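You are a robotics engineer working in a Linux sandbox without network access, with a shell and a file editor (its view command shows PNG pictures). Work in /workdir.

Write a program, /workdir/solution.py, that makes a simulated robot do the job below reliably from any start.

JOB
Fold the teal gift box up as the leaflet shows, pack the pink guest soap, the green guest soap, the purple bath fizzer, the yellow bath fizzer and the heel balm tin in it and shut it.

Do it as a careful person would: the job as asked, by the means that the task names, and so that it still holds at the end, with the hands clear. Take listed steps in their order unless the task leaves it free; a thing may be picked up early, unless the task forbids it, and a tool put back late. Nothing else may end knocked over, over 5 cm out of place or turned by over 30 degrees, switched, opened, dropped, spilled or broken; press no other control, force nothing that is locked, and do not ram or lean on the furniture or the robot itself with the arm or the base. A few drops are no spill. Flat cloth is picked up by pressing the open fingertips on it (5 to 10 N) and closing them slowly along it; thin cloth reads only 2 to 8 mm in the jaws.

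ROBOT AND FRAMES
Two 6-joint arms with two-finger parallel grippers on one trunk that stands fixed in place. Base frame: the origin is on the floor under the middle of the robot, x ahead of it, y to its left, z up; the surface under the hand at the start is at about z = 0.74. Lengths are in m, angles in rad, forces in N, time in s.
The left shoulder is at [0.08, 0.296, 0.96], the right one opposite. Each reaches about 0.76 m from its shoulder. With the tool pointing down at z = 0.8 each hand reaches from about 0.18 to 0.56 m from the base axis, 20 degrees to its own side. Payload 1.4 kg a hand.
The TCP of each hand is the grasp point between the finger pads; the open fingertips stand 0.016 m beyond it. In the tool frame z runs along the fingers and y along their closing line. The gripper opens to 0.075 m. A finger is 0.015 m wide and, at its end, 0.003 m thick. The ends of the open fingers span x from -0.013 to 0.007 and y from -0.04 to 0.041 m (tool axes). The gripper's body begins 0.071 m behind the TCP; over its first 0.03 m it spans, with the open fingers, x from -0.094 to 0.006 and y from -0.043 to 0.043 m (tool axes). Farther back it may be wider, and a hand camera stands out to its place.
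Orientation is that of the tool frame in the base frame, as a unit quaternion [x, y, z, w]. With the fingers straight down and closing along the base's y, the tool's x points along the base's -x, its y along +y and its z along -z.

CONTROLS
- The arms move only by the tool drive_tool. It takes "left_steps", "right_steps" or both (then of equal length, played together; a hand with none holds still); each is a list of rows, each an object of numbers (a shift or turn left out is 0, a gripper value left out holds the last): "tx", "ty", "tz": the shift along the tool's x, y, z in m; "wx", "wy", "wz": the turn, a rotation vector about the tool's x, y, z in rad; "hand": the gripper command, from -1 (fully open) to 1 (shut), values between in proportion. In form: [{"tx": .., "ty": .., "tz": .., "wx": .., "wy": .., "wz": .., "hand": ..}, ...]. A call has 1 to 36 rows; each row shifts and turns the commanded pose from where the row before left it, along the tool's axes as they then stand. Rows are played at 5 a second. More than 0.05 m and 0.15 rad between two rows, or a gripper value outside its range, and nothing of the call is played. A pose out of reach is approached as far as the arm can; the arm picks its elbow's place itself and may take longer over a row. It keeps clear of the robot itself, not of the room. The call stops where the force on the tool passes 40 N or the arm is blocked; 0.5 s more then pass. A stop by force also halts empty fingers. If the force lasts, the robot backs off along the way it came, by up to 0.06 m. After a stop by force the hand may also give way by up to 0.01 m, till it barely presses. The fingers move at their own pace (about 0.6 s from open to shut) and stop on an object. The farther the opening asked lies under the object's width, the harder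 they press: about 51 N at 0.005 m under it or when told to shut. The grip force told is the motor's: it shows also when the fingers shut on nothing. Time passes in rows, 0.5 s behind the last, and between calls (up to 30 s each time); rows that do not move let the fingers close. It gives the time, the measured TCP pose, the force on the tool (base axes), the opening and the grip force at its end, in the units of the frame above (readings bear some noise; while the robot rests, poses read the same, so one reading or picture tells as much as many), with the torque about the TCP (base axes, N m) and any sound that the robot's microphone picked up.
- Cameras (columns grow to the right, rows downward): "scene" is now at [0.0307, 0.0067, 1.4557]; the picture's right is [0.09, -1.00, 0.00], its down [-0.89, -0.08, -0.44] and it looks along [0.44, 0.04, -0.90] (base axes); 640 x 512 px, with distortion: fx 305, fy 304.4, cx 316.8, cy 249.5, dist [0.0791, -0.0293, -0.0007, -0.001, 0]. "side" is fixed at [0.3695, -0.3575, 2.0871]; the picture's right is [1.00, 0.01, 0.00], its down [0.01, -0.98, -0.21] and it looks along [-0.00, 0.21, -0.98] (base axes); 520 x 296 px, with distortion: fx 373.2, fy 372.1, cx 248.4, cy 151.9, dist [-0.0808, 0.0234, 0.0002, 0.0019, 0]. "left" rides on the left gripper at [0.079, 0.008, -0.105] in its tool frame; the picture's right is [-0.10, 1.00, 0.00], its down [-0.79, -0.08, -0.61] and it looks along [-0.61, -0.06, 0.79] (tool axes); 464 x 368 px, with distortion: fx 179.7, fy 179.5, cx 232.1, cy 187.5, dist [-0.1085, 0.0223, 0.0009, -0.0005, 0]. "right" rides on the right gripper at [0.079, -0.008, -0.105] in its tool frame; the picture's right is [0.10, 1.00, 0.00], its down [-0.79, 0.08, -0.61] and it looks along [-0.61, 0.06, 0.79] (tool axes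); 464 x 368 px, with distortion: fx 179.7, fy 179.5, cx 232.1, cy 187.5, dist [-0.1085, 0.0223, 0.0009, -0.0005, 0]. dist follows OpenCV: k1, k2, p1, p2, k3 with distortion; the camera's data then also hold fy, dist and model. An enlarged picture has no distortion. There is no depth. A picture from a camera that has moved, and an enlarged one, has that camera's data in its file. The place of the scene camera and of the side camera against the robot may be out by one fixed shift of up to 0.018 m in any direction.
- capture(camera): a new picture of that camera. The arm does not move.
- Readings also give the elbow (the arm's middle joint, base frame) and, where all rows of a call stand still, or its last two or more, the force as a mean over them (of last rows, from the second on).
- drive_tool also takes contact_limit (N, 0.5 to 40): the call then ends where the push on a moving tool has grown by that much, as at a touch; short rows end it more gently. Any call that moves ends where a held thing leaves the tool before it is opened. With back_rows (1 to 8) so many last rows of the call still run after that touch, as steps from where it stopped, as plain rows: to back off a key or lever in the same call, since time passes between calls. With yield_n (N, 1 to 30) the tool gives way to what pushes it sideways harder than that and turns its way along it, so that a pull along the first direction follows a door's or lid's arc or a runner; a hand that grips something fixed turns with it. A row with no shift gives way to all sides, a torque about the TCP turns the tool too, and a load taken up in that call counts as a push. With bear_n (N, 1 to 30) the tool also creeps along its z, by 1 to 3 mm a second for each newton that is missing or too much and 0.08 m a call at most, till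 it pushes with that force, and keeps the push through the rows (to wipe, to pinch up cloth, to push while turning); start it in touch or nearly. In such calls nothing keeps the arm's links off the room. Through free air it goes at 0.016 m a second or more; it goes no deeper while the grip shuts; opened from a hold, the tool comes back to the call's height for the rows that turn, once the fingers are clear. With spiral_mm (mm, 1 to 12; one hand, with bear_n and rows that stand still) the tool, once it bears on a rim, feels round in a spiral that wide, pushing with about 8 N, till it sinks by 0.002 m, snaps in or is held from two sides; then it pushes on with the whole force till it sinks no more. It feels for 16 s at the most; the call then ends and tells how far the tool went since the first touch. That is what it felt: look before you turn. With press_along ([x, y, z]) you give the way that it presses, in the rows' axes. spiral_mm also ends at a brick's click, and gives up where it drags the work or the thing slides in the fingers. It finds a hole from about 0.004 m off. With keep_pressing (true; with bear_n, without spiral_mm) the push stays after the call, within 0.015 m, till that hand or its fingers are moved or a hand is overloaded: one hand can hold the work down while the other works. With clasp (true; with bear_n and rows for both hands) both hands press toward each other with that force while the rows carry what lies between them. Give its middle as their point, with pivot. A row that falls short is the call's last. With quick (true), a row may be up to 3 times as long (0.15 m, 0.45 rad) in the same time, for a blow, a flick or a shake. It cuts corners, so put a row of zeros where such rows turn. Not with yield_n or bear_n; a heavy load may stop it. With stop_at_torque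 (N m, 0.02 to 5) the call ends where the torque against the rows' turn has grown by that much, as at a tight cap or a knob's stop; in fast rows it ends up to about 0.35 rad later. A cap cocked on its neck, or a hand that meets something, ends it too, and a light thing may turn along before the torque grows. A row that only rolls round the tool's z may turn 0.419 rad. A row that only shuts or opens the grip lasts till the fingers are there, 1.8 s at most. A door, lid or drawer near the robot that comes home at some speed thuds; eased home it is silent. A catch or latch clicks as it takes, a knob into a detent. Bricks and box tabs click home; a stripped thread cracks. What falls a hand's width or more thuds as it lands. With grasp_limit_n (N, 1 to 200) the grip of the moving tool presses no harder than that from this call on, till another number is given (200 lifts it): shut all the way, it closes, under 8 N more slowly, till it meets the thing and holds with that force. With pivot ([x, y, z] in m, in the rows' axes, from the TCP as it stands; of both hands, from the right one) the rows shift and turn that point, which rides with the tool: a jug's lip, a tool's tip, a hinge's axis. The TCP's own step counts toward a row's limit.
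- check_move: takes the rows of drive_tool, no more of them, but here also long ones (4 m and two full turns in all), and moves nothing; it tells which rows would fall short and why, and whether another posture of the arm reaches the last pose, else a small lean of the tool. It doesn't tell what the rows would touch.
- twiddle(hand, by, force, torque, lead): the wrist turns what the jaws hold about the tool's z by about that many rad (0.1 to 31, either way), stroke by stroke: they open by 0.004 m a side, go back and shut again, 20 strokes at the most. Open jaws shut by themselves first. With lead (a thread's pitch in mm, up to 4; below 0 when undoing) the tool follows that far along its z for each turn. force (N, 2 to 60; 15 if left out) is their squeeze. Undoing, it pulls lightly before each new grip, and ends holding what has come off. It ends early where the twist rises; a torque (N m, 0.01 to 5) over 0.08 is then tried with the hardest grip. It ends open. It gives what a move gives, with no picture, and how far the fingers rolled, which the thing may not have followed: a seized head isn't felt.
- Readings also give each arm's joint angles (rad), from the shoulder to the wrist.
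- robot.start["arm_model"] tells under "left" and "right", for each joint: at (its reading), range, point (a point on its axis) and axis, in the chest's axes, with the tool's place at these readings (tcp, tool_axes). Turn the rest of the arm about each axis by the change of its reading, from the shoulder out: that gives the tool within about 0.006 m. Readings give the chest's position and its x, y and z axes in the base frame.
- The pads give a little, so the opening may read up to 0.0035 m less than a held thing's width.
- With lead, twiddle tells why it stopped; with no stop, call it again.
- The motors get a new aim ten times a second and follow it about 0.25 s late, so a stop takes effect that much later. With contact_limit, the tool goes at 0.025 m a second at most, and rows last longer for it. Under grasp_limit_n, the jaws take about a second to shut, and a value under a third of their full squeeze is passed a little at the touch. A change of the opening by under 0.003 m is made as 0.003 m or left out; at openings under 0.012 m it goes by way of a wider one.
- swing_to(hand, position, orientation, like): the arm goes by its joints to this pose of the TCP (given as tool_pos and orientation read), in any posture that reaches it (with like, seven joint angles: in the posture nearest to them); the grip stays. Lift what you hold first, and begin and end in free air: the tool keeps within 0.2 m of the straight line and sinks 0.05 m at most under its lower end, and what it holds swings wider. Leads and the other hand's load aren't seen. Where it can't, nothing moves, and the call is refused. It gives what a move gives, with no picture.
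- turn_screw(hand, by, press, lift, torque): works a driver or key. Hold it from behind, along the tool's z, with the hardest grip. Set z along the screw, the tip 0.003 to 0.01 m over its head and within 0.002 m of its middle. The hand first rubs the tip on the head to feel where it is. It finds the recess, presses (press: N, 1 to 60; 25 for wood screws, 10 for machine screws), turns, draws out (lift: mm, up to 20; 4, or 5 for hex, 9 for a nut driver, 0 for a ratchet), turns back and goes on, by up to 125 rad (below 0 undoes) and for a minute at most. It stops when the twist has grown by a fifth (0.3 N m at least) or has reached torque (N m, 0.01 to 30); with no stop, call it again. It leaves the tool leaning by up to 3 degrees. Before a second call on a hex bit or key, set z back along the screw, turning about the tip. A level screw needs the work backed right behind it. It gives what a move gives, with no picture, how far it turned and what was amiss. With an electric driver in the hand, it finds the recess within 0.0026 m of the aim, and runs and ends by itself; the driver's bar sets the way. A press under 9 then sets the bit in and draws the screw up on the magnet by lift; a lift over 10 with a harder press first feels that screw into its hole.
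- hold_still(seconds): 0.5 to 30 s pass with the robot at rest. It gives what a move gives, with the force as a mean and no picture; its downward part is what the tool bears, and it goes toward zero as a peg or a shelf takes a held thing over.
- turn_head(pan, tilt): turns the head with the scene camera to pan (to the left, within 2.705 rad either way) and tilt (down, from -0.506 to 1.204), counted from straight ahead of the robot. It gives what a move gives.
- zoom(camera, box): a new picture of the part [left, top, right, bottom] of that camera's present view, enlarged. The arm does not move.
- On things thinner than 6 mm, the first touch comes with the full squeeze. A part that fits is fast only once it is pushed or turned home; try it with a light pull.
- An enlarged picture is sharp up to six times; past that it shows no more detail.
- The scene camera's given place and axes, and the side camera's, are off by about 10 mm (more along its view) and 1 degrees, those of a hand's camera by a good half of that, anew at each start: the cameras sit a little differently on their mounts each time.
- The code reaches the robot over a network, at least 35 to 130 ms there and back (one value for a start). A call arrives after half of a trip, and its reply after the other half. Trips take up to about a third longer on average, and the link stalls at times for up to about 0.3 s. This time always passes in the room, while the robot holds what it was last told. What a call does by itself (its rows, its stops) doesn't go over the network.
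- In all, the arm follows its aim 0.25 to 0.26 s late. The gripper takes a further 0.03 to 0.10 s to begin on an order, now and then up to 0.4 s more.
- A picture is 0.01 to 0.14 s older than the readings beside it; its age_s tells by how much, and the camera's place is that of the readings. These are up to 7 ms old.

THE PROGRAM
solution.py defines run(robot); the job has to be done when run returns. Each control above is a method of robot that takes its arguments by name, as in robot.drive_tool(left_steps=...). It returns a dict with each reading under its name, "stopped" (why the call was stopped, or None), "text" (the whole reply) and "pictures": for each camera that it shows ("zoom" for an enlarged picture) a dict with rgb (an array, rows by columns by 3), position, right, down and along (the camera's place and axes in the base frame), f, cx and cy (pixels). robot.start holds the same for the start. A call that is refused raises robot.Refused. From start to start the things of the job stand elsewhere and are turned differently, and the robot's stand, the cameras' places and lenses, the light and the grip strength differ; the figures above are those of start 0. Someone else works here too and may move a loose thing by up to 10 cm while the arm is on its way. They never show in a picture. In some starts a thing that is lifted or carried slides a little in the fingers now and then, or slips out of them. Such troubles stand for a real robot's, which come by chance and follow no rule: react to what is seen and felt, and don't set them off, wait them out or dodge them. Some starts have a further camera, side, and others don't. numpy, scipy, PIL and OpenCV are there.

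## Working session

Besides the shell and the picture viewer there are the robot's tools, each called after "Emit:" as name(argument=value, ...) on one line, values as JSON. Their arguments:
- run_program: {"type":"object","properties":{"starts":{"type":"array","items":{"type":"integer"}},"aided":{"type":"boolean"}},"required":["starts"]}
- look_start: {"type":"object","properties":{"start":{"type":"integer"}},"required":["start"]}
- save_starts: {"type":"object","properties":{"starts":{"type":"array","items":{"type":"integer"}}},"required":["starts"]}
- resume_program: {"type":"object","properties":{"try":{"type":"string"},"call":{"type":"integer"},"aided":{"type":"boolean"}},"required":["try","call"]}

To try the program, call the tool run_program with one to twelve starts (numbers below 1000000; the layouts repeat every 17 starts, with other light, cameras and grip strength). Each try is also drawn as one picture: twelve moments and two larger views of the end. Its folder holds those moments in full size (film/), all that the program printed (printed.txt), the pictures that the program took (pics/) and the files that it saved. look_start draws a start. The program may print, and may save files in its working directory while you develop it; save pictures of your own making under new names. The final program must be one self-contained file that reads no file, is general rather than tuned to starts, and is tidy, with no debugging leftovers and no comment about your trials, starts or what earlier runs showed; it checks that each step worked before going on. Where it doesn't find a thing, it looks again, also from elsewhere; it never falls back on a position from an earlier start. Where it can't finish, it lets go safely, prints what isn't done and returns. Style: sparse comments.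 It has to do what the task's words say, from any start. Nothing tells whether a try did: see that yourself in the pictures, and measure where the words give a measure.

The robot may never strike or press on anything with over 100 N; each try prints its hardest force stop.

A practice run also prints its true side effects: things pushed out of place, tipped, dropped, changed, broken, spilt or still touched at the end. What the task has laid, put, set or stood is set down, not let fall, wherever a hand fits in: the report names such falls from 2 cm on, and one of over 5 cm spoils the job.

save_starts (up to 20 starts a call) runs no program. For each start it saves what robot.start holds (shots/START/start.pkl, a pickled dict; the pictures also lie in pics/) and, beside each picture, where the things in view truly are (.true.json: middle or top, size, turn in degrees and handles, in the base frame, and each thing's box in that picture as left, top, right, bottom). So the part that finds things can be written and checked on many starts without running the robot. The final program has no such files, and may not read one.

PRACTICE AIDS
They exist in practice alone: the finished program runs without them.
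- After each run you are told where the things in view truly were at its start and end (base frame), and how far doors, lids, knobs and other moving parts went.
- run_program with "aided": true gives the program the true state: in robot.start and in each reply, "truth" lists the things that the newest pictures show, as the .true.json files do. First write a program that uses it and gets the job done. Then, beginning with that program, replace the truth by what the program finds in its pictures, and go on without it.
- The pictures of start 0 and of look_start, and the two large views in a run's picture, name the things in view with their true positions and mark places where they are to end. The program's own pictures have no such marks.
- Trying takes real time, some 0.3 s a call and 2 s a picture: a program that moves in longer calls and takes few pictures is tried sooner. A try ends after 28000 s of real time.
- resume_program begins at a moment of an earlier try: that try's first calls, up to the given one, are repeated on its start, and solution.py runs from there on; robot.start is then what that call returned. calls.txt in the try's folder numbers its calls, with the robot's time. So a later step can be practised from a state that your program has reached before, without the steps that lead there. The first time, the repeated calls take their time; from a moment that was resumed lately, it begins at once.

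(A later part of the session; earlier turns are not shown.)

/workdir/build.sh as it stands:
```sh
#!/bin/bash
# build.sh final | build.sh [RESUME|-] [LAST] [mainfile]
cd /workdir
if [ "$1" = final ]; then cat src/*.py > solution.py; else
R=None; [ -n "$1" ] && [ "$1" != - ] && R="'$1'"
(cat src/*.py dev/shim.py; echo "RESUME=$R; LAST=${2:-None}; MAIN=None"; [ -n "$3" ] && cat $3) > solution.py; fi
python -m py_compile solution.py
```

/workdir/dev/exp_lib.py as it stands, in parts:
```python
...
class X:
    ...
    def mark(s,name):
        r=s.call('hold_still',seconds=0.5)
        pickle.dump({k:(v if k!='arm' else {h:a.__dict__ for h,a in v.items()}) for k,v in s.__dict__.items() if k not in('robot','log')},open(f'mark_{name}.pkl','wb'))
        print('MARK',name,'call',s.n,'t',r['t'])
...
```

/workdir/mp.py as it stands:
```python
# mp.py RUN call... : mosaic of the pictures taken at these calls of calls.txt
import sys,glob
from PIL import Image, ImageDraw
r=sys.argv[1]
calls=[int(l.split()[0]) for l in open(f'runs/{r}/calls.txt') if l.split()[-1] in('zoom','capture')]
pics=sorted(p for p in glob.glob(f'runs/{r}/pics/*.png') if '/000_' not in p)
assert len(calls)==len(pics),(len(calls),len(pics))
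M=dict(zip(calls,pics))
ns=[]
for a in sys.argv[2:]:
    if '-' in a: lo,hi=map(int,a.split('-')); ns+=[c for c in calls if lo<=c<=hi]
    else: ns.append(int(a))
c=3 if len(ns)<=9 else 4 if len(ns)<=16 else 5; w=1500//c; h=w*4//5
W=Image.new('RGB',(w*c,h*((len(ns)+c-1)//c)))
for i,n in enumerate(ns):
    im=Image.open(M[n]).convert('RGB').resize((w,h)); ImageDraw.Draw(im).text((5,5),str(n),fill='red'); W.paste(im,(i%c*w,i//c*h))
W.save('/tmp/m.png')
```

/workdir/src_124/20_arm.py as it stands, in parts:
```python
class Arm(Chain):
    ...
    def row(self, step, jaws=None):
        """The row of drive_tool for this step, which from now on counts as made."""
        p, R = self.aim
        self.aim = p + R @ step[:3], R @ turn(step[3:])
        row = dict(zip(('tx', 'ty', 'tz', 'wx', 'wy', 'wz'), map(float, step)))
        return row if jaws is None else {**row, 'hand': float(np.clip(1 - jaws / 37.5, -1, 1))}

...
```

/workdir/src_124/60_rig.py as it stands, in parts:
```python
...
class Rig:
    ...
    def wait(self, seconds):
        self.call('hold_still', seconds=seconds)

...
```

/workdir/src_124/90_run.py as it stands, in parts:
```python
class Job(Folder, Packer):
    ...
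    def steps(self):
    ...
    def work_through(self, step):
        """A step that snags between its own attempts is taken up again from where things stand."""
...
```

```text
truly, parts that move: teal gift box right side turns from 90 (shut) to 0 (open) degrees: 0 at the start, 0 to 141.2 on the way, 89.6 at the end; teal gift box right front ear turns from 90 (shut) to 0 (open) degrees: -0 at the start, -10.2 to 150.5 on the way, 89.6 at the end; teal gift box front wall turns from 90 (shut) to 0 (open) degrees: -0 at the start, -0.1 to 90.8 on the way, 89.4 at the end; teal gift box wall top turns from 90 (shut) to 0 (open) degrees: -0 at the start, -0.4 to 96 on the way, 91.1 at the end; teal gift box inner wall turns from 90 (shut) to 0 (open) degrees: -0 at the start, -0 to 108.6 on the way, 88.1 at the end; teal gift box right back ear turns from 90 (shut) to 0 (open) degrees: 0 at the start, -10.4 to 149.1 on the way, 89.5 at the end; teal gift box back wall turns from 90 (shut) to 0 (open) degrees: -0 at the start, -0.1 to 90.5 on the way, 88.6 at the end; teal gift box left side turns from 90 (shut) to 0 (open) degrees: 0 at the start, 0 to 146.6 on the way, 90.7 at the end
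The box is folded, packed and shut.

start 1063: the program ran to its end; ended at 640 s after 344 calls; force stops 0; side effects: none; picture: runs/124_start1063/film.png
truly, at the start (base frame, m): teal gift box middle [0.463, -0.099, 0.741], turned -150.0 degrees; pink guest soap middle [0.41, 0.27, 0.753], turned -87.0 degrees; teal gift box inside top [0.464, -0.1, 0.743], turned -150.0 degrees; green guest soap middle [0.492, 0.188, 0.753], turned -87.0 degrees; purple bath fizzer middle [0.41, 0.188, 0.753], turned -90.0 degrees; yellow bath fizzer middle [0.492, 0.27, 0.753], turned -90.0 degrees; heel balm tin middle [0.572, 0.23, 0.753], turned -90.0 degrees; teal gift box right front ear middle [0.308, -0.064, 0.741], turned to -0.0 degrees (shut 90.0, open 0.0); teal gift box right side middle [0.361, -0.157, 0.741], turned to 0.0 degrees (shut 90.0, open 0.0); teal gift box front wall middle [0.409, -0.006, 0.741], turned to -0.0 degrees (shut 90.0, open 0.0); soap tray middle [0.49, 0.23, 0.745], turned -90.0 degrees; teal gift box wall top middle [0.395, 0.019, 0.741], turned to -0.0 degrees (shut 90.0, open 0.0); teal gift box inner wall middle [0.381, 0.044, 0.741], turned to -0.0 degrees (shut 90.0, open 0.0); teal gift box right back ear middle [0.415, -0.25, 0.741], turned to 0.0 degrees (shut 90.0, open 0.0); teal gift box back wall middle [0.516, -0.192, 0.741], turned to -0.0 degrees (shut 90.0, open 0.0); teal gift box left front ear middle [0.511, 0.053, 0.741], turned to -0.0 degrees (shut 90.0, open 0.0)
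truly, at the end (base frame, m): teal gift box middle [0.43, -0.178, 0.742], turned 174.0 degrees; pink guest soap middle [0.41, 0.27, 0.753], turned -87.0 degrees; teal gift box inside top [0.43, -0.18, 0.743], turned 174.0 degrees; green guest soap middle [0.492, 0.188, 0.753], turned -87.0 degrees; purple bath fizzer middle [0.41, 0.188, 0.753], turned -90.0 degrees; yellow bath fizzer middle [0.492, 0.27, 0.753], turned -90.0 degrees; heel balm tin middle [0.572, 0.23, 0.753], turned -90.0 degrees; teal gift box lid flap middle [0.398, -0.483, 0.741], turned to 0.0 degrees (shut 90.0, open 0.0); teal gift box right lid wing middle [0.301, -0.378, 0.742], turned to 0.0 degrees (shut 90.0, open 0.0); soap tray middle [0.49, 0.23, 0.745], turned -90.0 degrees; teal gift box lid middle [0.408, -0.386, 0.741], turned to -0.0 degrees (shut 90.0, open 0.0); teal gift box left lid wing middle [0.514, -0.401, 0.742], turned to 0.2 degrees (shut 90.0, open 0.0); teal gift box right back ear middle [0.359, -0.251, 0.767], turned to 86.2 degrees (shut 90.0, open 0.0); teal gift box back wall middle [0.419, -0.285, 0.741], turned to -0.0 degrees (shut 90.0, open 0.0); teal gift box left back ear middle [0.484, -0.265, 0.767], turned to 85.1 degrees (shut 90.0, open 0.0)
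truly, parts that move: teal gift box right front ear turns from 90 (shut) to 0 (open) degrees: -0 at the start, -3.6 to 150.2 on the way, 89.6 at the end; teal gift box right side turns from 90 (shut) to 0 (open) degrees: 0 at the start, 0 to 137.3 on the way, 89.8 at the end; teal gift box front wall turns from 90 (shut) to 0 (open) degrees: -0 at the start, -0.3 to 90.8 on the way, 89.5 at the end; teal gift box wall top turns from 90 (shut) to 0 (open) degrees: -0 at the start, -0.4 to 97.1 on the way, 93.8 at the end; teal gift box inner wall turns from 90 (shut) to 0 (open) degrees: -0 at the start, -0 to 110.7 on the way, 85.4 at the end; teal gift box right back ear turns from 90 (shut) to 0 (open) degrees: 0 at the start, -3.7 to 149.4 on the way, 86.2 at the end; teal gift box back wall turns from 90 (shut) to 0 (open) degrees: -0 at the start, -0.2 to 0.2 on the way, -0 at the end; teal gift box left front ear turns from 90 (shut) to 0 (open) degrees: -0 at the start, -21.3 to 149.5 on the way, 89.6 at the end
Stopped: a pose is out of reach. Not done: roll the inner wall over and lock its tabs; fold the lid's wings and flap up; raise the back wall; pack the treats; shut the lid; put the tray back.

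start 1064: the program ran to its end; ended at 1152 s after 573 calls; force stops 0; side effects: none; picture: runs/124_start1064/film.png
truly, at the start (base frame, m): teal gift box middle [0.466, -0.238, 0.741], turned -172.0 degrees; pink guest soap middle [0.394, 0.106, 0.753], turned -85.0 degrees; teal gift box inside top [0.466, -0.24, 0.743], turned -172.0 degrees; green guest soap middle [0.479, 0.027, 0.753], turned -85.0 degrees; purple bath fizzer middle [0.397, 0.024, 0.753], turned -88.0 degrees; yellow bath fizzer middle [0.475, 0.109, 0.753], turned -88.0 degrees; heel balm tin middle [0.557, 0.072, 0.753], turned -88.0 degrees; teal gift box right front ear middle [0.335, -0.148, 0.741], turned to -0.0 degrees (shut 90.0, open 0.0); teal gift box right side middle [0.35, -0.254, 0.741], turned to 0.0 degrees (shut 90.0, open 0.0); teal gift box front wall middle [0.451, -0.132, 0.741], turned to -0.0 degrees (shut 90.0, open 0.0); teal gift box wall top middle [0.447, -0.103, 0.741], turned to -0.0 degrees (shut 90.0, open 0.0); teal gift box right back ear middle [0.365, -0.36, 0.741], turned to 0.0 degrees (shut 90.0, open 0.0); teal gift box inner wall middle [0.443, -0.075, 0.741], turned to -0.0 degrees (shut 90.0, open 0.0); teal gift box back wall middle [0.481, -0.344, 0.741], turned to -0.0 degrees (shut 90.0, open 0.0); teal gift box right lid wing middle [0.39, -0.463, 0.741], turned to 0.0 degrees (shut 90.0, open 0.0); teal gift box left front ear middle [0.567, -0.115, 0.741], turned to -0.0 degrees (shut 90.0, open 0.0)
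truly, at the end (base frame, m): teal gift box middle [0.401, -0.125, 0.741], turned -180.0 degrees; pink guest soap middle [0.362, -0.096, 0.752], turned -91.0 degrees; teal gift box inside top [0.401, -0.126, 0.743], turned -180.0 degrees; green guest soap middle [0.435, -0.096, 0.752], turned -89.0 degrees; purple bath fizzer middle [0.398, -0.159, 0.752], turned -86.0 degrees; yellow bath fizzer middle [0.349, -0.15, 0.752], turned -87.0 degrees; heel balm tin middle [0.448, -0.147, 0.752], turned -86.0 degrees; soap tray middle [0.472, 0.071, 0.745], turned -88.0 degrees; teal gift box back wall middle [0.401, -0.207, 0.767], turned to 87.7 degrees (shut 90.0, open 0.0); teal gift box right front ear middle [0.338, -0.047, 0.767], turned to 89.6 degrees (shut 90.0, open 0.0); teal gift box wall top middle [0.4, -0.046, 0.792], turned to 91.9 degrees (shut 90.0, open 0.0)
truly, parts that move: teal gift box right front ear turns from 90 (shut) to 0 (open) degrees: -0 at the start, -5.7 to 149.9 on the way, 89.6 at the end; teal gift box right side turns from 90 (shut) to 0 (open) degrees: 0 at the start, 0 to 138.5 on the way, 89.7 at the end; teal gift box front wall turns from 90 (shut) to 0 (open) degrees: -0 at the start, -0.1 to 91.1 on the way, 89.5 at the end; teal gift box wall top turns from 90 (shut) to 0 (open) degrees: -0 at the start, -0.3 to 97 on the way, 91.9 at the end; teal gift box right back ear turns from 90 (shut) to 0 (open) degrees: 0 at the start, -5.8 to 149.1 on the way, 89.5 at the end; teal gift box inner wall turns from 90 (shut) to 0 (open) degrees: -0 at the start, -0 to 107.7 on the way, 87.3 at the end; teal gift box back wall turns from 90 (shut) to 0 (open) degrees: -0 at the start, -0.2 to 90.5 on the way, 87.7 at the end; teal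 gift box right lid wing turns from 90 (shut) to 0 (open) degrees: 0 at the start, 0 to 172 on the way, 101.3 at the end
The box is folded, packed and shut.

start 1066: the program ran to its end; ended at 1075 s after 542 calls; force stops 0; side effects: none; picture: runs/124_start1066/film.png
truly, at the start (base frame, m): teal gift box middle [0.471, -0.276, 0.741], turned 179.0 degrees; pink guest soap middle [0.41, 0.12, 0.753], turned -87.0 degrees; teal gift box inside top [0.471, -0.278, 0.743], turned 179.0 degrees; green guest soap middle [0.492, 0.038, 0.753], turned -87.0 degrees; purple bath fizzer middle [0.41, 0.038, 0.753], turned -90.0 degrees; yellow bath fizzer middle [0.492, 0.12, 0.753], turned -90.0 degrees; heel balm tin middle [0.572, 0.08, 0.753], turned -90.0 degrees; teal gift box right front ear middle [0.356, -0.167, 0.741], turned to -0.0 degrees (shut 90.0, open 0.0); teal gift box right side middle [0.354, -0.275, 0.741], turned to 0.0 degrees (shut 90.0, open 0.0); teal gift box front wall middle [0.473, -0.169, 0.741], turned to -0.0 degrees (shut 90.0, open 0.0); teal gift box wall top middle [0.473, -0.14, 0.741], turned to -0.0 degrees (shut 90.0, open 0.0); teal gift box inner wall middle [0.474, -0.112, 0.741], turned to -0.0 degrees (shut 90.0, open 0.0); teal gift box right back ear middle [0.352, -0.381, 0.741], turned to 0.0 degrees (shut 90.0, open 0.0); teal gift box back wall middle [0.469, -0.384, 0.741], turned to -0.0 degrees (shut 90.0, open 0.0); teal gift box left front ear middle [0.59, -0.171, 0.741], turned to -0.0 degrees (shut 90.0, open 0.0); teal gift box left side middle [0.588, -0.278, 0.741], turned to 0.0 degrees (shut 90.0, open 0.0)
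truly, at the end (base frame, m): teal gift box middle [0.396, -0.087, 0.741], turned 179.0 degrees; pink guest soap middle [0.359, -0.061, 0.752], turned -90.0 degrees; teal gift box inside top [0.396, -0.088, 0.743], turned 179.0 degrees; green guest soap middle [0.428, -0.06, 0.752], turned -90.0 degrees; purple bath fizzer middle [0.392, -0.122, 0.752], turned -43.0 degrees; yellow bath fizzer middle [0.344, -0.114, 0.752], turned -106.0 degrees; heel balm tin middle [0.439, -0.111, 0.752], turned -89.0 degrees; soap tray middle [0.47, 0.101, 0.745], turned -90.0 degrees; teal gift box wall top middle [0.397, -0.008, 0.792], turned to 92.0 degrees (shut 90.0, open 0.0); teal gift box right front ear middle [0.334, -0.007, 0.767], turned to 89.6 degrees (shut 90.0, open 0.0); teal gift box front wall middle [0.397, -0.005, 0.767], turned to 89.4 degrees (shut 90.0, open 0.0); teal gift box inner wall middle [0.397, -0.012, 0.767], turned to 87.2 degrees (shut 90.0, open 0.0); teal gift box lid flap middle [0.397, -0.016, 0.765], turned to 85.5 degrees (shut 90.0, open 0.0); teal gift box left front ear middle [0.459, -0.009, 0.767], turned to 89.6 degrees (shut 90.0, open 0.0); teal gift box right back ear middle [0.332, -0.164, 0.767], turned to 89.5 degrees (shut 90.0, open 0.0)
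truly, parts that move: teal gift box right front ear turns from 90 (shut) to 0 (open) degrees: -0 at the start, -5.5 to 149.2 on the way, 89.6 at the end; teal gift box right side turns from 90 (shut) to 0 (open) degrees: 0 at the start, 0 to 138.5 on the way, 89.6 at the end; teal gift box front wall turns from 90 (shut) to 0 (open) degrees: -0 at the start, -0.1 to 90.9 on the way, 89.4 at the end; teal gift box wall top turns from 90 (shut) to 0 (open) degrees: -0 at the start, -0.4 to 97.4 on the way, 92 at the end; teal gift box inner wall turns from 90 (shut) to 0 (open) degrees: -0 at the start, -0 to 107.1 on the way, 87.2 at the end; teal gift box right back ear turns from 90 (shut) to 0 (open) degrees: 0 at the start, -5.6 to 150 on the way, 89.5 at the end; teal gift box back wall turns from 90 (shut) to 0 (open) degrees: -0 at the start, -0.2 to 90.5 on the way, 88.1 at the end; teal gift box left front ear turns from 90 (shut) to 0 (open) degrees: -0 at the start, -15.9 to 149.6 on the way, 89.6 at the end
The box is folded, packed and shut.
```

```bash
cd /workdir; cat sig.py; python sig.py 124 2>&1 | cut -c1-400 | tail -30; sed -n '225,345p' runs/124_start1063/calls.txt | awk '{printf "%s:%s:%s ", $1,$2,$NF}' | sed 's/drive_tool/d/g; s/hold_still/h/g' | fold -w 200
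```

```text
# sig.py RUNPREFIX: drives between pictures (c = capture, S = swing_to)
import sys,glob
for p in sys.argv[1:]:
  for d in sorted(glob.glob(f'runs/{p}*')):
    out=[];n=0;s=''
    for l in open(d+'/calls.txt'):
        k=l.split()[-1]
        if k=='swing_to': s='S'
        if k in('zoom','capture'): out.append(f"{n}{s}{'c' if k=='capture' else ''}"+(f"@{l.split()[0]}" if n>14 else ''));n=0;s=''
        else: n+=1
    print(d[5:],' '.join(out[24:]))
124_start1050 0 0 0c 1 7 1 7 1 8 1 8S 1 1 2 1 1 5S 1 7 1 7 1 8 1 5 1 8 1 7 1 6 1 6 1 5 1 6 1 4 1 5 10S 1 31@274 0 1 7 1 7 1 9 1 5 1 7 1 7 1 5 1 9 1 16@374 1 7 1 7 1 1 8 1 5 2 3 7 1 6 3 1 3c 10 0 4c 8 0 2c 8 0 3c 11 0 4c 11 0 1 5 8 15@557 2 10 0
124_start1053 0 0 0c 1 6 1 7 1 9 1 5 1 6 1 6 1 7 1 8 1 9 1 5 1 7 1 6 1 5 1 5 1 5 1 4 1 3 9 1 29@256 0 1 7 1 7 1 1 7 1 16@308 1 4 1 7 1 5 1 6 1 7 1 15@370 1 7 1 5 1 8 1 5 2 3 7 1 6 3 1 3c 10 0 4c 10 0 3c 10 0 4c 7 0 4Sc 10 0 3c 10 0 1 5 8S 15@566 2 10 0
124_start1055 0 0 0c 5 1 6 1 5 1 9 1 4 1 8 1 3 1 6 1 6 1 8 1 9 1 7 1 6 1 5 1 6 1 4 1 6 1 5 1 5 9 1 30@271 0 1 6 1 7 1 9 1 4 1 6 1 7 1 5 1 8 1 7 1 7 1 6 1 4 2 4 6 1 4 3 1 4c 10 0 4c 11 0 4c 11 0 4c 9 0 4c 11 0 1 5 8 15@532 2 10 0 1 4 5
124_start1056 0 0 0c 1 6 1 7 1 9 1 4 1 6 1 6 1 1 8 1 7 1 6 1 5 1 6 1 4 1 4 1 5 1 5 10 1 27@236 0 1 7 1 7 1 8 1 4 1 7 1 7 1 7 1 9 1 16@336 1 7 1 7 1 8 1 5 2 4 7 1 6 3 1 4c 10 0 3c 8 0 2c 8 0 4c 10 0 2c 9 0 1 4 8 15@513 2 10 0
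124_start1057 0 0 0c 1 6 1 7 1 1 9 1 5 1 5 1 7 1 7 1 6S 1 9 1 8 1 4 1 7 1 5 1 6 1 5 1 4 1 4 1 3 9S 1 28@264 0 1 6 1 7 1 7 1 9 1 15@324 1 5 1 5 1 7 1 7 1 9 1 7 1 7 1 8 1 5 2 4 6 1 4 3 1 3c 10 0 3c 9 0 3c 10 0 3c 11 0 3c 9 0 1 4 8 16@551 2 10 0
124_start1059 0 0 0c 5 1 6 1 6 1 6 1 8 1 4 1 9 1 4 1 7 1 7 1 8 1 6 1 6 1 4 1 6 1 5 1 4 1 5 1 4 1 3 9 1 29@273 0 1 7 1 6 1 9 1 5 1 7 1 7 1 7 1 8 1 15@372 1 7 1 7 1 8 1 5 2 3 7 1 6 3 1 4c 11 0 2c 10 0 3c 10 0 4c 11 0 4c 10 0 1 4 8 15@557 2 10 0 1 3 6
124_start1060 0 0 0c 1 6 1 7 1 6 1 8 1 5 1 8 1 5 1 7 1 7 1 6 1 9 1 7 1 6 1 5 1 5 1 5 1 6 1 6 1 5 9 1 33@282 0 7S 28S@320 0 1 0 8S 1 5 1 6 1 6 1 6 1 5 1 6 1 7 1 7 1 7 1 7 1 7
124_start1061 0 0 0c 1 7 1 6 1 9 1 5 1 9 1 5 1 7 1 7 1 9 1 6 1 5 1 6 1 5 1 4 1 5 1 4 9 1 31@251 0 1 6 1 7 1 9 1 4 1 6 1 6 1 6 1 7 1 9 1 15@357 1 6 1 6 1 8 1 5 2 3 6 1 4 3 1 4c 10 0 4c 10 0 3c 10 0 4c 10 0 3c 9 0 1 5 7 16@536 2 10 0
124_start1062 0 0 0c 6 1 6 1 6 1 9 1 5 1 8 1 5 1 7 1 6 1 8 1 9 1 7 1 5 1 5 1 4 1 3 1 4 1 4 1 5 9 1 30@270 0 1 7 1 7 1 9 1 5 1 7 1 6 1 7 1 9 1 16@371 1 7 1 7 1 8 1 5 2 4 7 1 6 3 1 3c 11 0 4c 10 0 4c 10 0 4c 11 0 4c 11 0 1 4 8 16@561 2 10 0 1 4 6
124_start1063 0 0 0c 1 6 1 6 1 8 1 4 1 8 1 4 1 6 1 7 1 9 1 8 1 6 1 6 1 6 1 5 1 6 1 6 1 5 9 1 34@264 0 6S 31S@304 0 6S
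124_start1064 0 0 0c 6 1 7 1 6 1 8 1 4 1 9 1 4 1 7 1 7 1 9 1 6 1 6 1 4 1 4 1 4 1 5 1 4 1 4 9 1 30@259 0 1 7 1 7 1 1 8 1 5 1 7 1 7 1 7 1 8 1 16@361 1 7 1 7 1 8 1 5 2 4 7 1 6 3 1 4c 9 0 4c 11 0 3c 9 0 4c 9 0 4c 10 0 1 4 8 16@546 2 9 0 1 4 5
124_start1066 0 0 0c 6 1 7 1 7 1 9 1 4 1 8 1 3 1 7 1 7 1 9 1 7 1 6 1 5 1 4 1 4 1 4 1 3 10 1 31S@254 0 1 7 1 6 1 9 1 5 1 5 1 7 1 6 1 7 1 14 1 7 1 7 1 8 1 4 2 3S 7 1 6 3 1 3c 10 0 4c 10 0 3c 8 0 3c 10 0 3c 9 0 1 5 8 15@527 2 10 0
225:435.5:h 226:438.1:d 227:438.2:zoom 228:441.4:d 229:441.5:zoom 230:443.2:d 231:444.8:d 232:446.4:d 233:447.6:d 234:449.4:d 235:450.5:d 236:451.5:d 237:453.0:d 238:454.2:d 239:455.6:d 240:457.6:d 24
1:459.8:d 242:462.6:d 243:463.6:d 244:469.5:d 245:471.1:d 246:472.6:d 247:473.6:d 248:475.2:d 249:476.8:d 250:477.8:d 251:478.6:d 252:479.8:d 253:481.2:d 254:482.9:d 255:484.2:d 256:485.6:d 257:487.3:
d 258:490.0:d 259:491.2:d 260:493.0:d 261:495.9:d 262:500.2:d 263:503.0:d 264:503.1:zoom 265:503.1:zoom 266:505.7:d 267:506.5:swing_to 268:508.1:d 269:509.3:d 270:511.9:d 271:515.9:d 272:516.0:zoom 27
3:516.8:swing_to 274:518.3:d 275:519.9:d 276:521.1:d 277:521.9:d 278:523.1:d 279:524.1:d 280:525.1:d 281:526.2:d 282:527.6:d 283:529.6:d 284:532.4:d 285:533.4:d 286:539.3:d 287:540.3:d 288:541.9:d 289
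:543.5:d 290:544.5:d 291:545.3:d 292:546.3:d 293:547.7:d 294:548.9:d 295:550.2:d 296:551.5:d 297:553.4:d 298:556.1:d 299:557.3:d 300:559.1:d 301:561.9:d 302:566.1:d 303:569.0:d 304:569.0:zoom 305:569.
1:zoom 306:572.0:d 307:572.8:swing_to 308:574.4:d 309:575.5:d 310:578.1:d 311:582.1:d 312:582.2:zoom 313:583.0:swing_to 314:584.6:d 315:586.2:d 316:587.4:d 317:588.2:d 318:589.4:d 319:590.4:d 320:591.
6:d 321:592.8:d 322:594.2:d 323:596.2:d 324:599.0:d 325:600.0:d 326:606.0:d 327:607.6:d 328:608.6:d 329:610.2:d 330:612.0:d 331:613.0:d 332:613.9:d 333:615.1:d 334:616.5:d 335:617.8:d 336:619.2:d 337:
620.5:d 338:622.3:d 339:624.9:d 340:626.1:d 341:628.0:d 342:630.8:d 343:635.2:d 344:639.9:d 
```

View /workdir/runs/124_start1063/film.png

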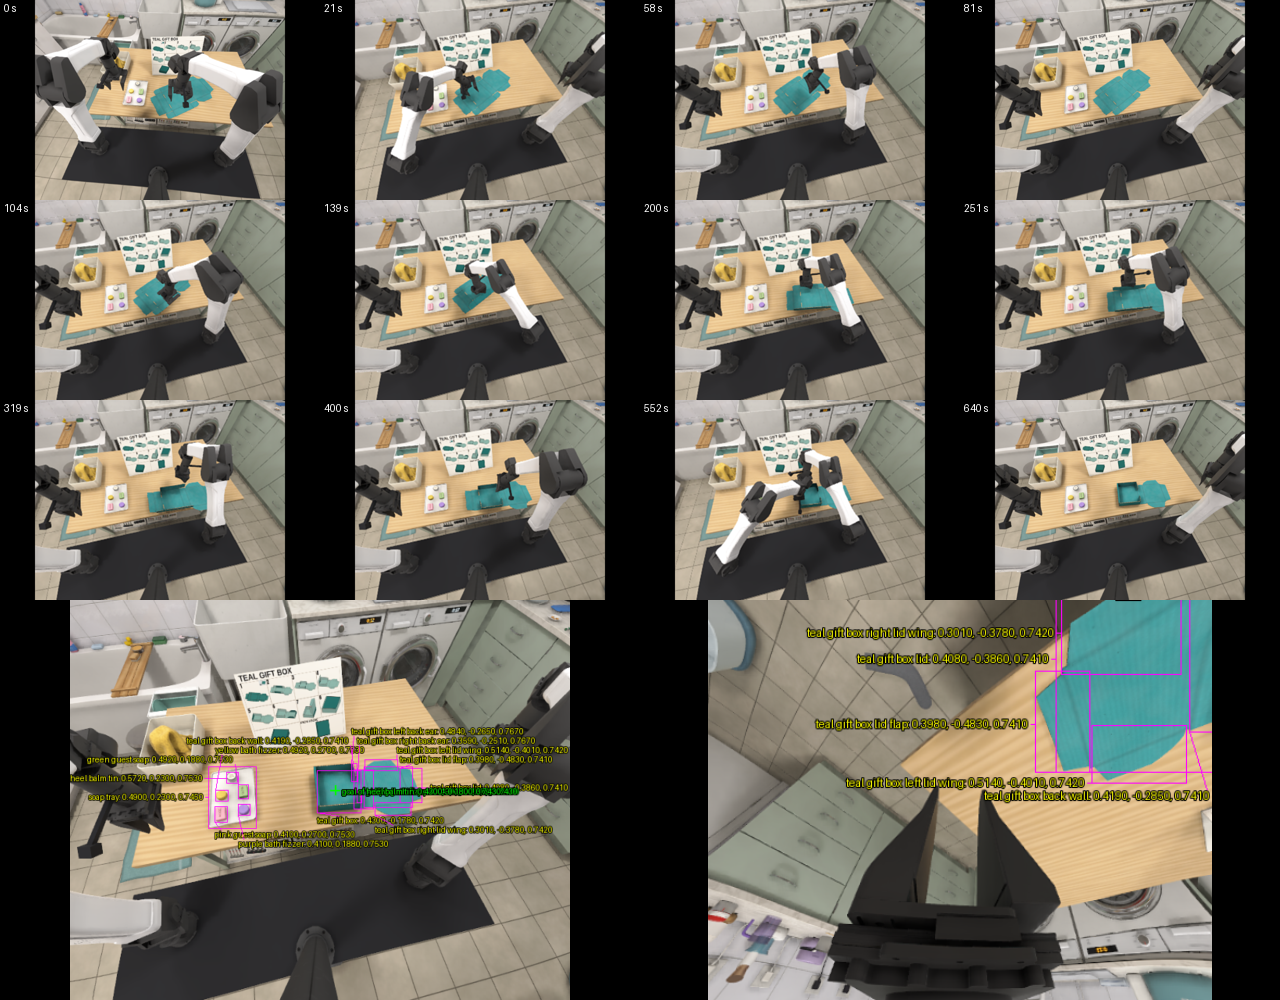

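```bash
cd /workdir; cat > dev/m_all.py <<'E'

open('/workdir/dev/m_all.py').close()
def MAIN(j):
    for k,(name,step) in list(enumerate(j.steps()))[:LAST]:
        j.work_through(step); mark(k+1)
E
./build.sh - 6 dev/m_all.py; python mp.py 124_start1063 214-272 | tail -1
```

```text
(no output)
```

View /tmp/m.png

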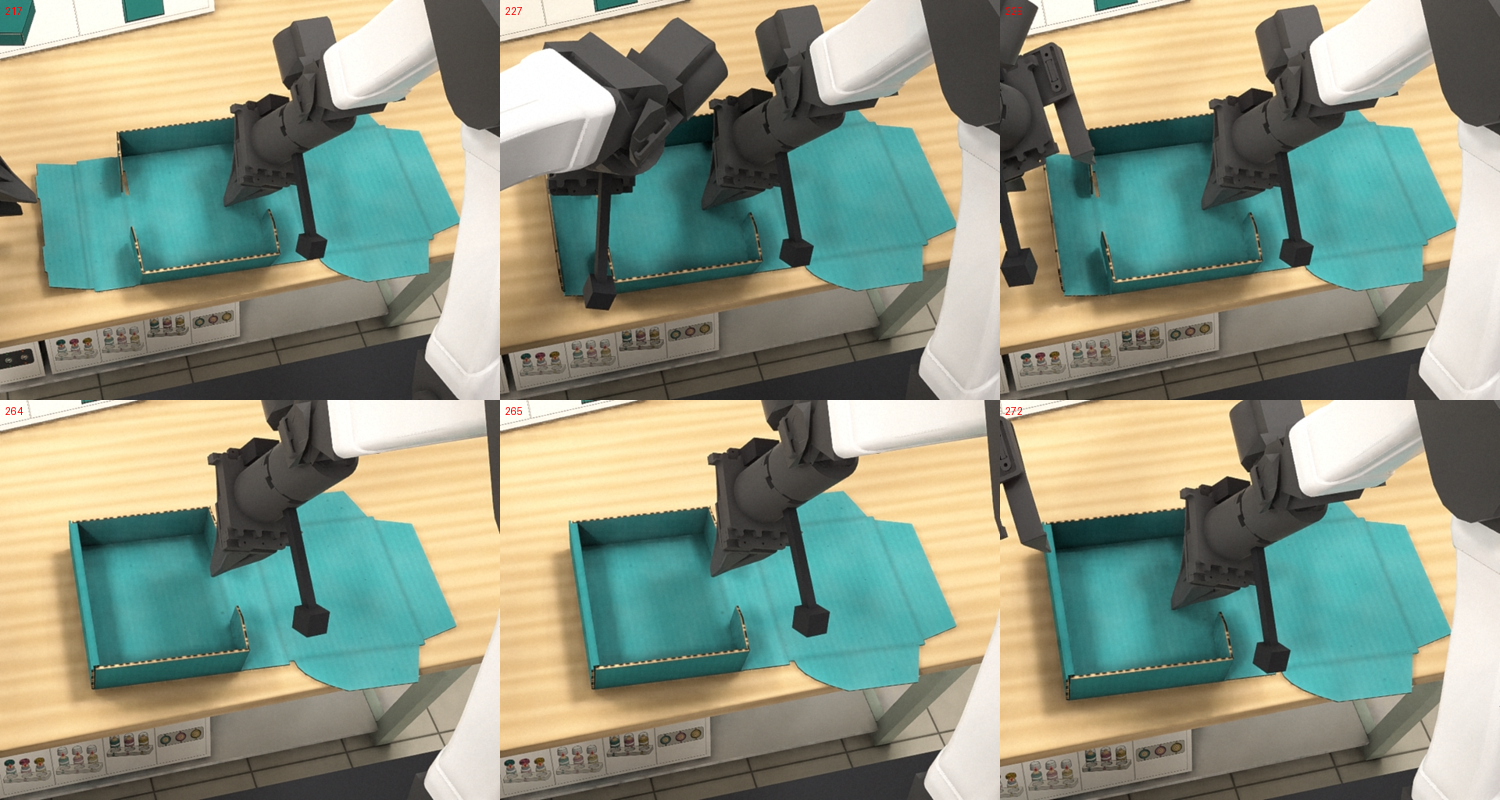

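Emit:
run_program(starts=[1060,1063], aided=true)

```text
start 1060: the program ran to its end; ended at 678 s after 366 calls; force stops 0; side effects: gift box roll is still touched; picture: runs/125_start1060/film.png
truly, at the start (base frame, m): teal gift box middle [0.485, -0.113, 0.741], turned -159.0 degrees; pink guest soap middle [0.41, 0.22, 0.753], turned -87.0 degrees; teal gift box inside top [0.486, -0.114, 0.743], turned -159.0 degrees; green guest soap middle [0.492, 0.138, 0.753], turned -87.0 degrees; purple bath fizzer middle [0.41, 0.138, 0.753], turned -90.0 degrees; yellow bath fizzer middle [0.492, 0.22, 0.753], turned -90.0 degrees; heel balm tin middle [0.572, 0.18, 0.753], turned -90.0 degrees; teal gift box right front ear middle [0.337, -0.055, 0.741], turned to -0.0 degrees (shut 90.0, open 0.0); teal gift box right side middle [0.376, -0.155, 0.741], turned to 0.0 degrees (shut 90.0, open 0.0); soap tray middle [0.49, 0.18, 0.745], turned -90.0 degrees; teal gift box front wall middle [0.446, -0.013, 0.741], turned to -0.0 degrees (shut 90.0, open 0.0); teal gift box inner wall middle [0.425, 0.04, 0.741], turned to -0.0 degrees (shut 90.0, open 0.0); teal gift box wall top middle [0.436, 0.014, 0.741], turned to -0.0 degrees (shut 90.0, open 0.0); teal gift box right back ear middle [0.415, -0.255, 0.741], turned to 0.0 degrees (shut 90.0, open 0.0); teal gift box back wall middle [0.524, -0.213, 0.741], turned to -0.0 degrees (shut 90.0, open 0.0); teal gift box left front ear middle [0.555, 0.03, 0.741], turned to -0.0 degrees (shut 90.0, open 0.0)
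truly, at the end (base frame, m): teal gift box middle [0.417, -0.179, 0.742], turned 175.0 degrees; pink guest soap middle [0.41, 0.222, 0.753], turned -86.0 degrees; teal gift box inside top [0.417, -0.181, 0.743], turned 175.0 degrees; green guest soap middle [0.493, 0.14, 0.753], turned -87.0 degrees; purple bath fizzer middle [0.411, 0.14, 0.753], turned -89.0 degrees; yellow bath fizzer middle [0.492, 0.222, 0.753], turned -90.0 degrees; heel balm tin middle [0.572, 0.183, 0.753], turned -90.0 degrees; teal gift box left front ear middle [0.485, -0.106, 0.767], turned to 89.6 degrees (shut 90.0, open 0.0); teal gift box wall top middle [0.423, -0.101, 0.792], turned to 95.0 degrees (shut 90.0, open 0.0); teal gift box front wall middle [0.423, -0.097, 0.767], turned to 89.5 degrees (shut 90.0, open 0.0); teal gift box inner wall middle [0.423, -0.104, 0.767], turned to 84.4 degrees (shut 90.0, open 0.0); teal gift box right front ear middle [0.361, -0.096, 0.767], turned to 89.6 degrees (shut 90.0, open 0.0); teal gift box left side middle [0.508, -0.186, 0.767], turned to 89.8 degrees (shut 90.0, open 0.0); teal gift box right side middle [0.326, -0.172, 0.767], turned to 89.8 degrees (shut 90.0, open 0.0); teal gift box left back ear middle [0.474, -0.264, 0.767], turned to 86.4 degrees (shut 90.0, open 0.0); teal gift box right back ear middle [0.348, -0.254, 0.767], turned to 86.3 degrees (shut 90.0, open 0.0)
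truly, parts that move: teal gift box right front ear turns from 90 (shut) to 0 (open) degrees: -0 at the start, -0.7 to 150.1 on the way, 89.6 at the end; teal gift box right side turns from 90 (shut) to 0 (open) degrees: 0 at the start, 0 to 134.8 on the way, 89.8 at the end; teal gift box front wall turns from 90 (shut) to 0 (open) degrees: -0 at the start, -0.1 to 90.8 on the way, 89.5 at the end; teal gift box inner wall turns from 90 (shut) to 0 (open) degrees: -0 at the start, -0 to 107.8 on the way, 84.4 at the end; teal gift box wall top turns from 90 (shut) to 0 (open) degrees: -0 at the start, -0.4 to 97.1 on the way, 95 at the end; teal gift box right back ear turns from 90 (shut) to 0 (open) degrees: 0 at the start, -0.7 to 149.3 on the way, 86.3 at the end; teal gift box back wall turns from 90 (shut) to 0 (open) degrees: -0 at the start, -0.2 to 0.3 on the way, 0 at the end; teal gift box left front ear turns from 90 (shut) to 0 (open) degrees: -0 at the start, -16 to 149.8 on the way, 89.6 at the end
1@61 2@62 3@174 4@228 5@247 GAVE UP 366 Snag('a pose is out of reach')

start 1063: the program ran to its end; ended at 679 s after 371 calls; force stops 0; side effects: gift box roll is still touched; picture: runs/125_start1063/film.png
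truly, at the start (base frame, m): teal gift box middle [0.463, -0.099, 0.741], turned -150.0 degrees; pink guest soap middle [0.41, 0.27, 0.753], turned -87.0 degrees; teal gift box inside top [0.464, -0.1, 0.743], turned -150.0 degrees; green guest soap middle [0.492, 0.188, 0.753], turned -87.0 degrees; purple bath fizzer middle [0.41, 0.188, 0.753], turned -90.0 degrees; yellow bath fizzer middle [0.492, 0.27, 0.753], turned -90.0 degrees; heel balm tin middle [0.572, 0.23, 0.753], turned -90.0 degrees; teal gift box right front ear middle [0.308, -0.064, 0.741], turned to -0.0 degrees (shut 90.0, open 0.0); teal gift box right side middle [0.361, -0.157, 0.741], turned to 0.0 degrees (shut 90.0, open 0.0); teal gift box front wall middle [0.409, -0.006, 0.741], turned to -0.0 degrees (shut 90.0, open 0.0); soap tray middle [0.49, 0.23, 0.745], turned -90.0 degrees; teal gift box wall top middle [0.395, 0.019, 0.741], turned to -0.0 degrees (shut 90.0, open 0.0); teal gift box inner wall middle [0.381, 0.044, 0.741], turned to -0.0 degrees (shut 90.0, open 0.0); teal gift box right back ear middle [0.415, -0.25, 0.741], turned to 0.0 degrees (shut 90.0, open 0.0); teal gift box back wall middle [0.516, -0.192, 0.741], turned to -0.0 degrees (shut 90.0, open 0.0); teal gift box left front ear middle [0.511, 0.053, 0.741], turned to -0.0 degrees (shut 90.0, open 0.0)
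truly, at the end (base frame, m): teal gift box middle [0.423, -0.179, 0.742], turned 174.0 degrees; pink guest soap middle [0.41, 0.27, 0.753], turned -87.0 degrees; teal gift box inside top [0.423, -0.181, 0.743], turned 174.0 degrees; green guest soap middle [0.492, 0.188, 0.753], turned -87.0 degrees; purple bath fizzer middle [0.41, 0.188, 0.753], turned -90.0 degrees; yellow bath fizzer middle [0.492, 0.27, 0.753], turned -90.0 degrees; heel balm tin middle [0.572, 0.23, 0.753], turned -90.0 degrees; teal gift box wall top middle [0.431, -0.101, 0.792], turned to 94.9 degrees (shut 90.0, open 0.0); teal gift box inner wall middle [0.43, -0.105, 0.767], turned to 85.3 degrees (shut 90.0, open 0.0); teal gift box front wall middle [0.431, -0.098, 0.767], turned to 89.5 degrees (shut 90.0, open 0.0); teal gift box left side middle [0.514, -0.188, 0.767], turned to 89.8 degrees (shut 90.0, open 0.0); teal gift box right front ear middle [0.369, -0.095, 0.767], turned to 89.6 degrees (shut 90.0, open 0.0); teal gift box left back ear middle [0.478, -0.265, 0.767], turned to 86.1 degrees (shut 90.0, open 0.0); teal gift box right side middle [0.332, -0.171, 0.767], turned to 89.8 degrees (shut 90.0, open 0.0); teal gift box back wall middle [0.413, -0.286, 0.742], turned to -0.0 degrees (shut 90.0, open 0.0); teal gift box right back ear middle [0.352, -0.253, 0.767], turned to 85.9 degrees (shut 90.0, open 0.0)
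truly, parts that move: teal gift box right front ear turns from 90 (shut) to 0 (open) degrees: -0 at the start, -3.7 to 150.1 on the way, 89.6 at the end; teal gift box right side turns from 90 (shut) to 0 (open) degrees: 0 at the start, 0 to 137.2 on the way, 89.8 at the end; teal gift box front wall turns from 90 (shut) to 0 (open) degrees: -0 at the start, -0.3 to 91 on the way, 89.5 at the end; teal gift box wall top turns from 90 (shut) to 0 (open) degrees: -0 at the start, -1.3 to 95.9 on the way, 94.9 at the end; teal gift box inner wall turns from 90 (shut) to 0 (open) degrees: -0 at the start, -0 to 107.3 on the way, 85.3 at the end; teal gift box right back ear turns from 90 (shut) to 0 (open) degrees: 0 at the start, -3.8 to 148.8 on the way, 85.9 at the end; teal gift box back wall turns from 90 (shut) to 0 (open) degrees: -0 at the start, -0.3 to 0.2 on the way, -0 at the end; teal gift box left front ear turns from 90 (shut) to 0 (open) degrees: -0 at the start, -13.7 to 149.3 on the way, 89.6 at the end
1@61 2@62 3@170 4@240 5@258 6@371
```

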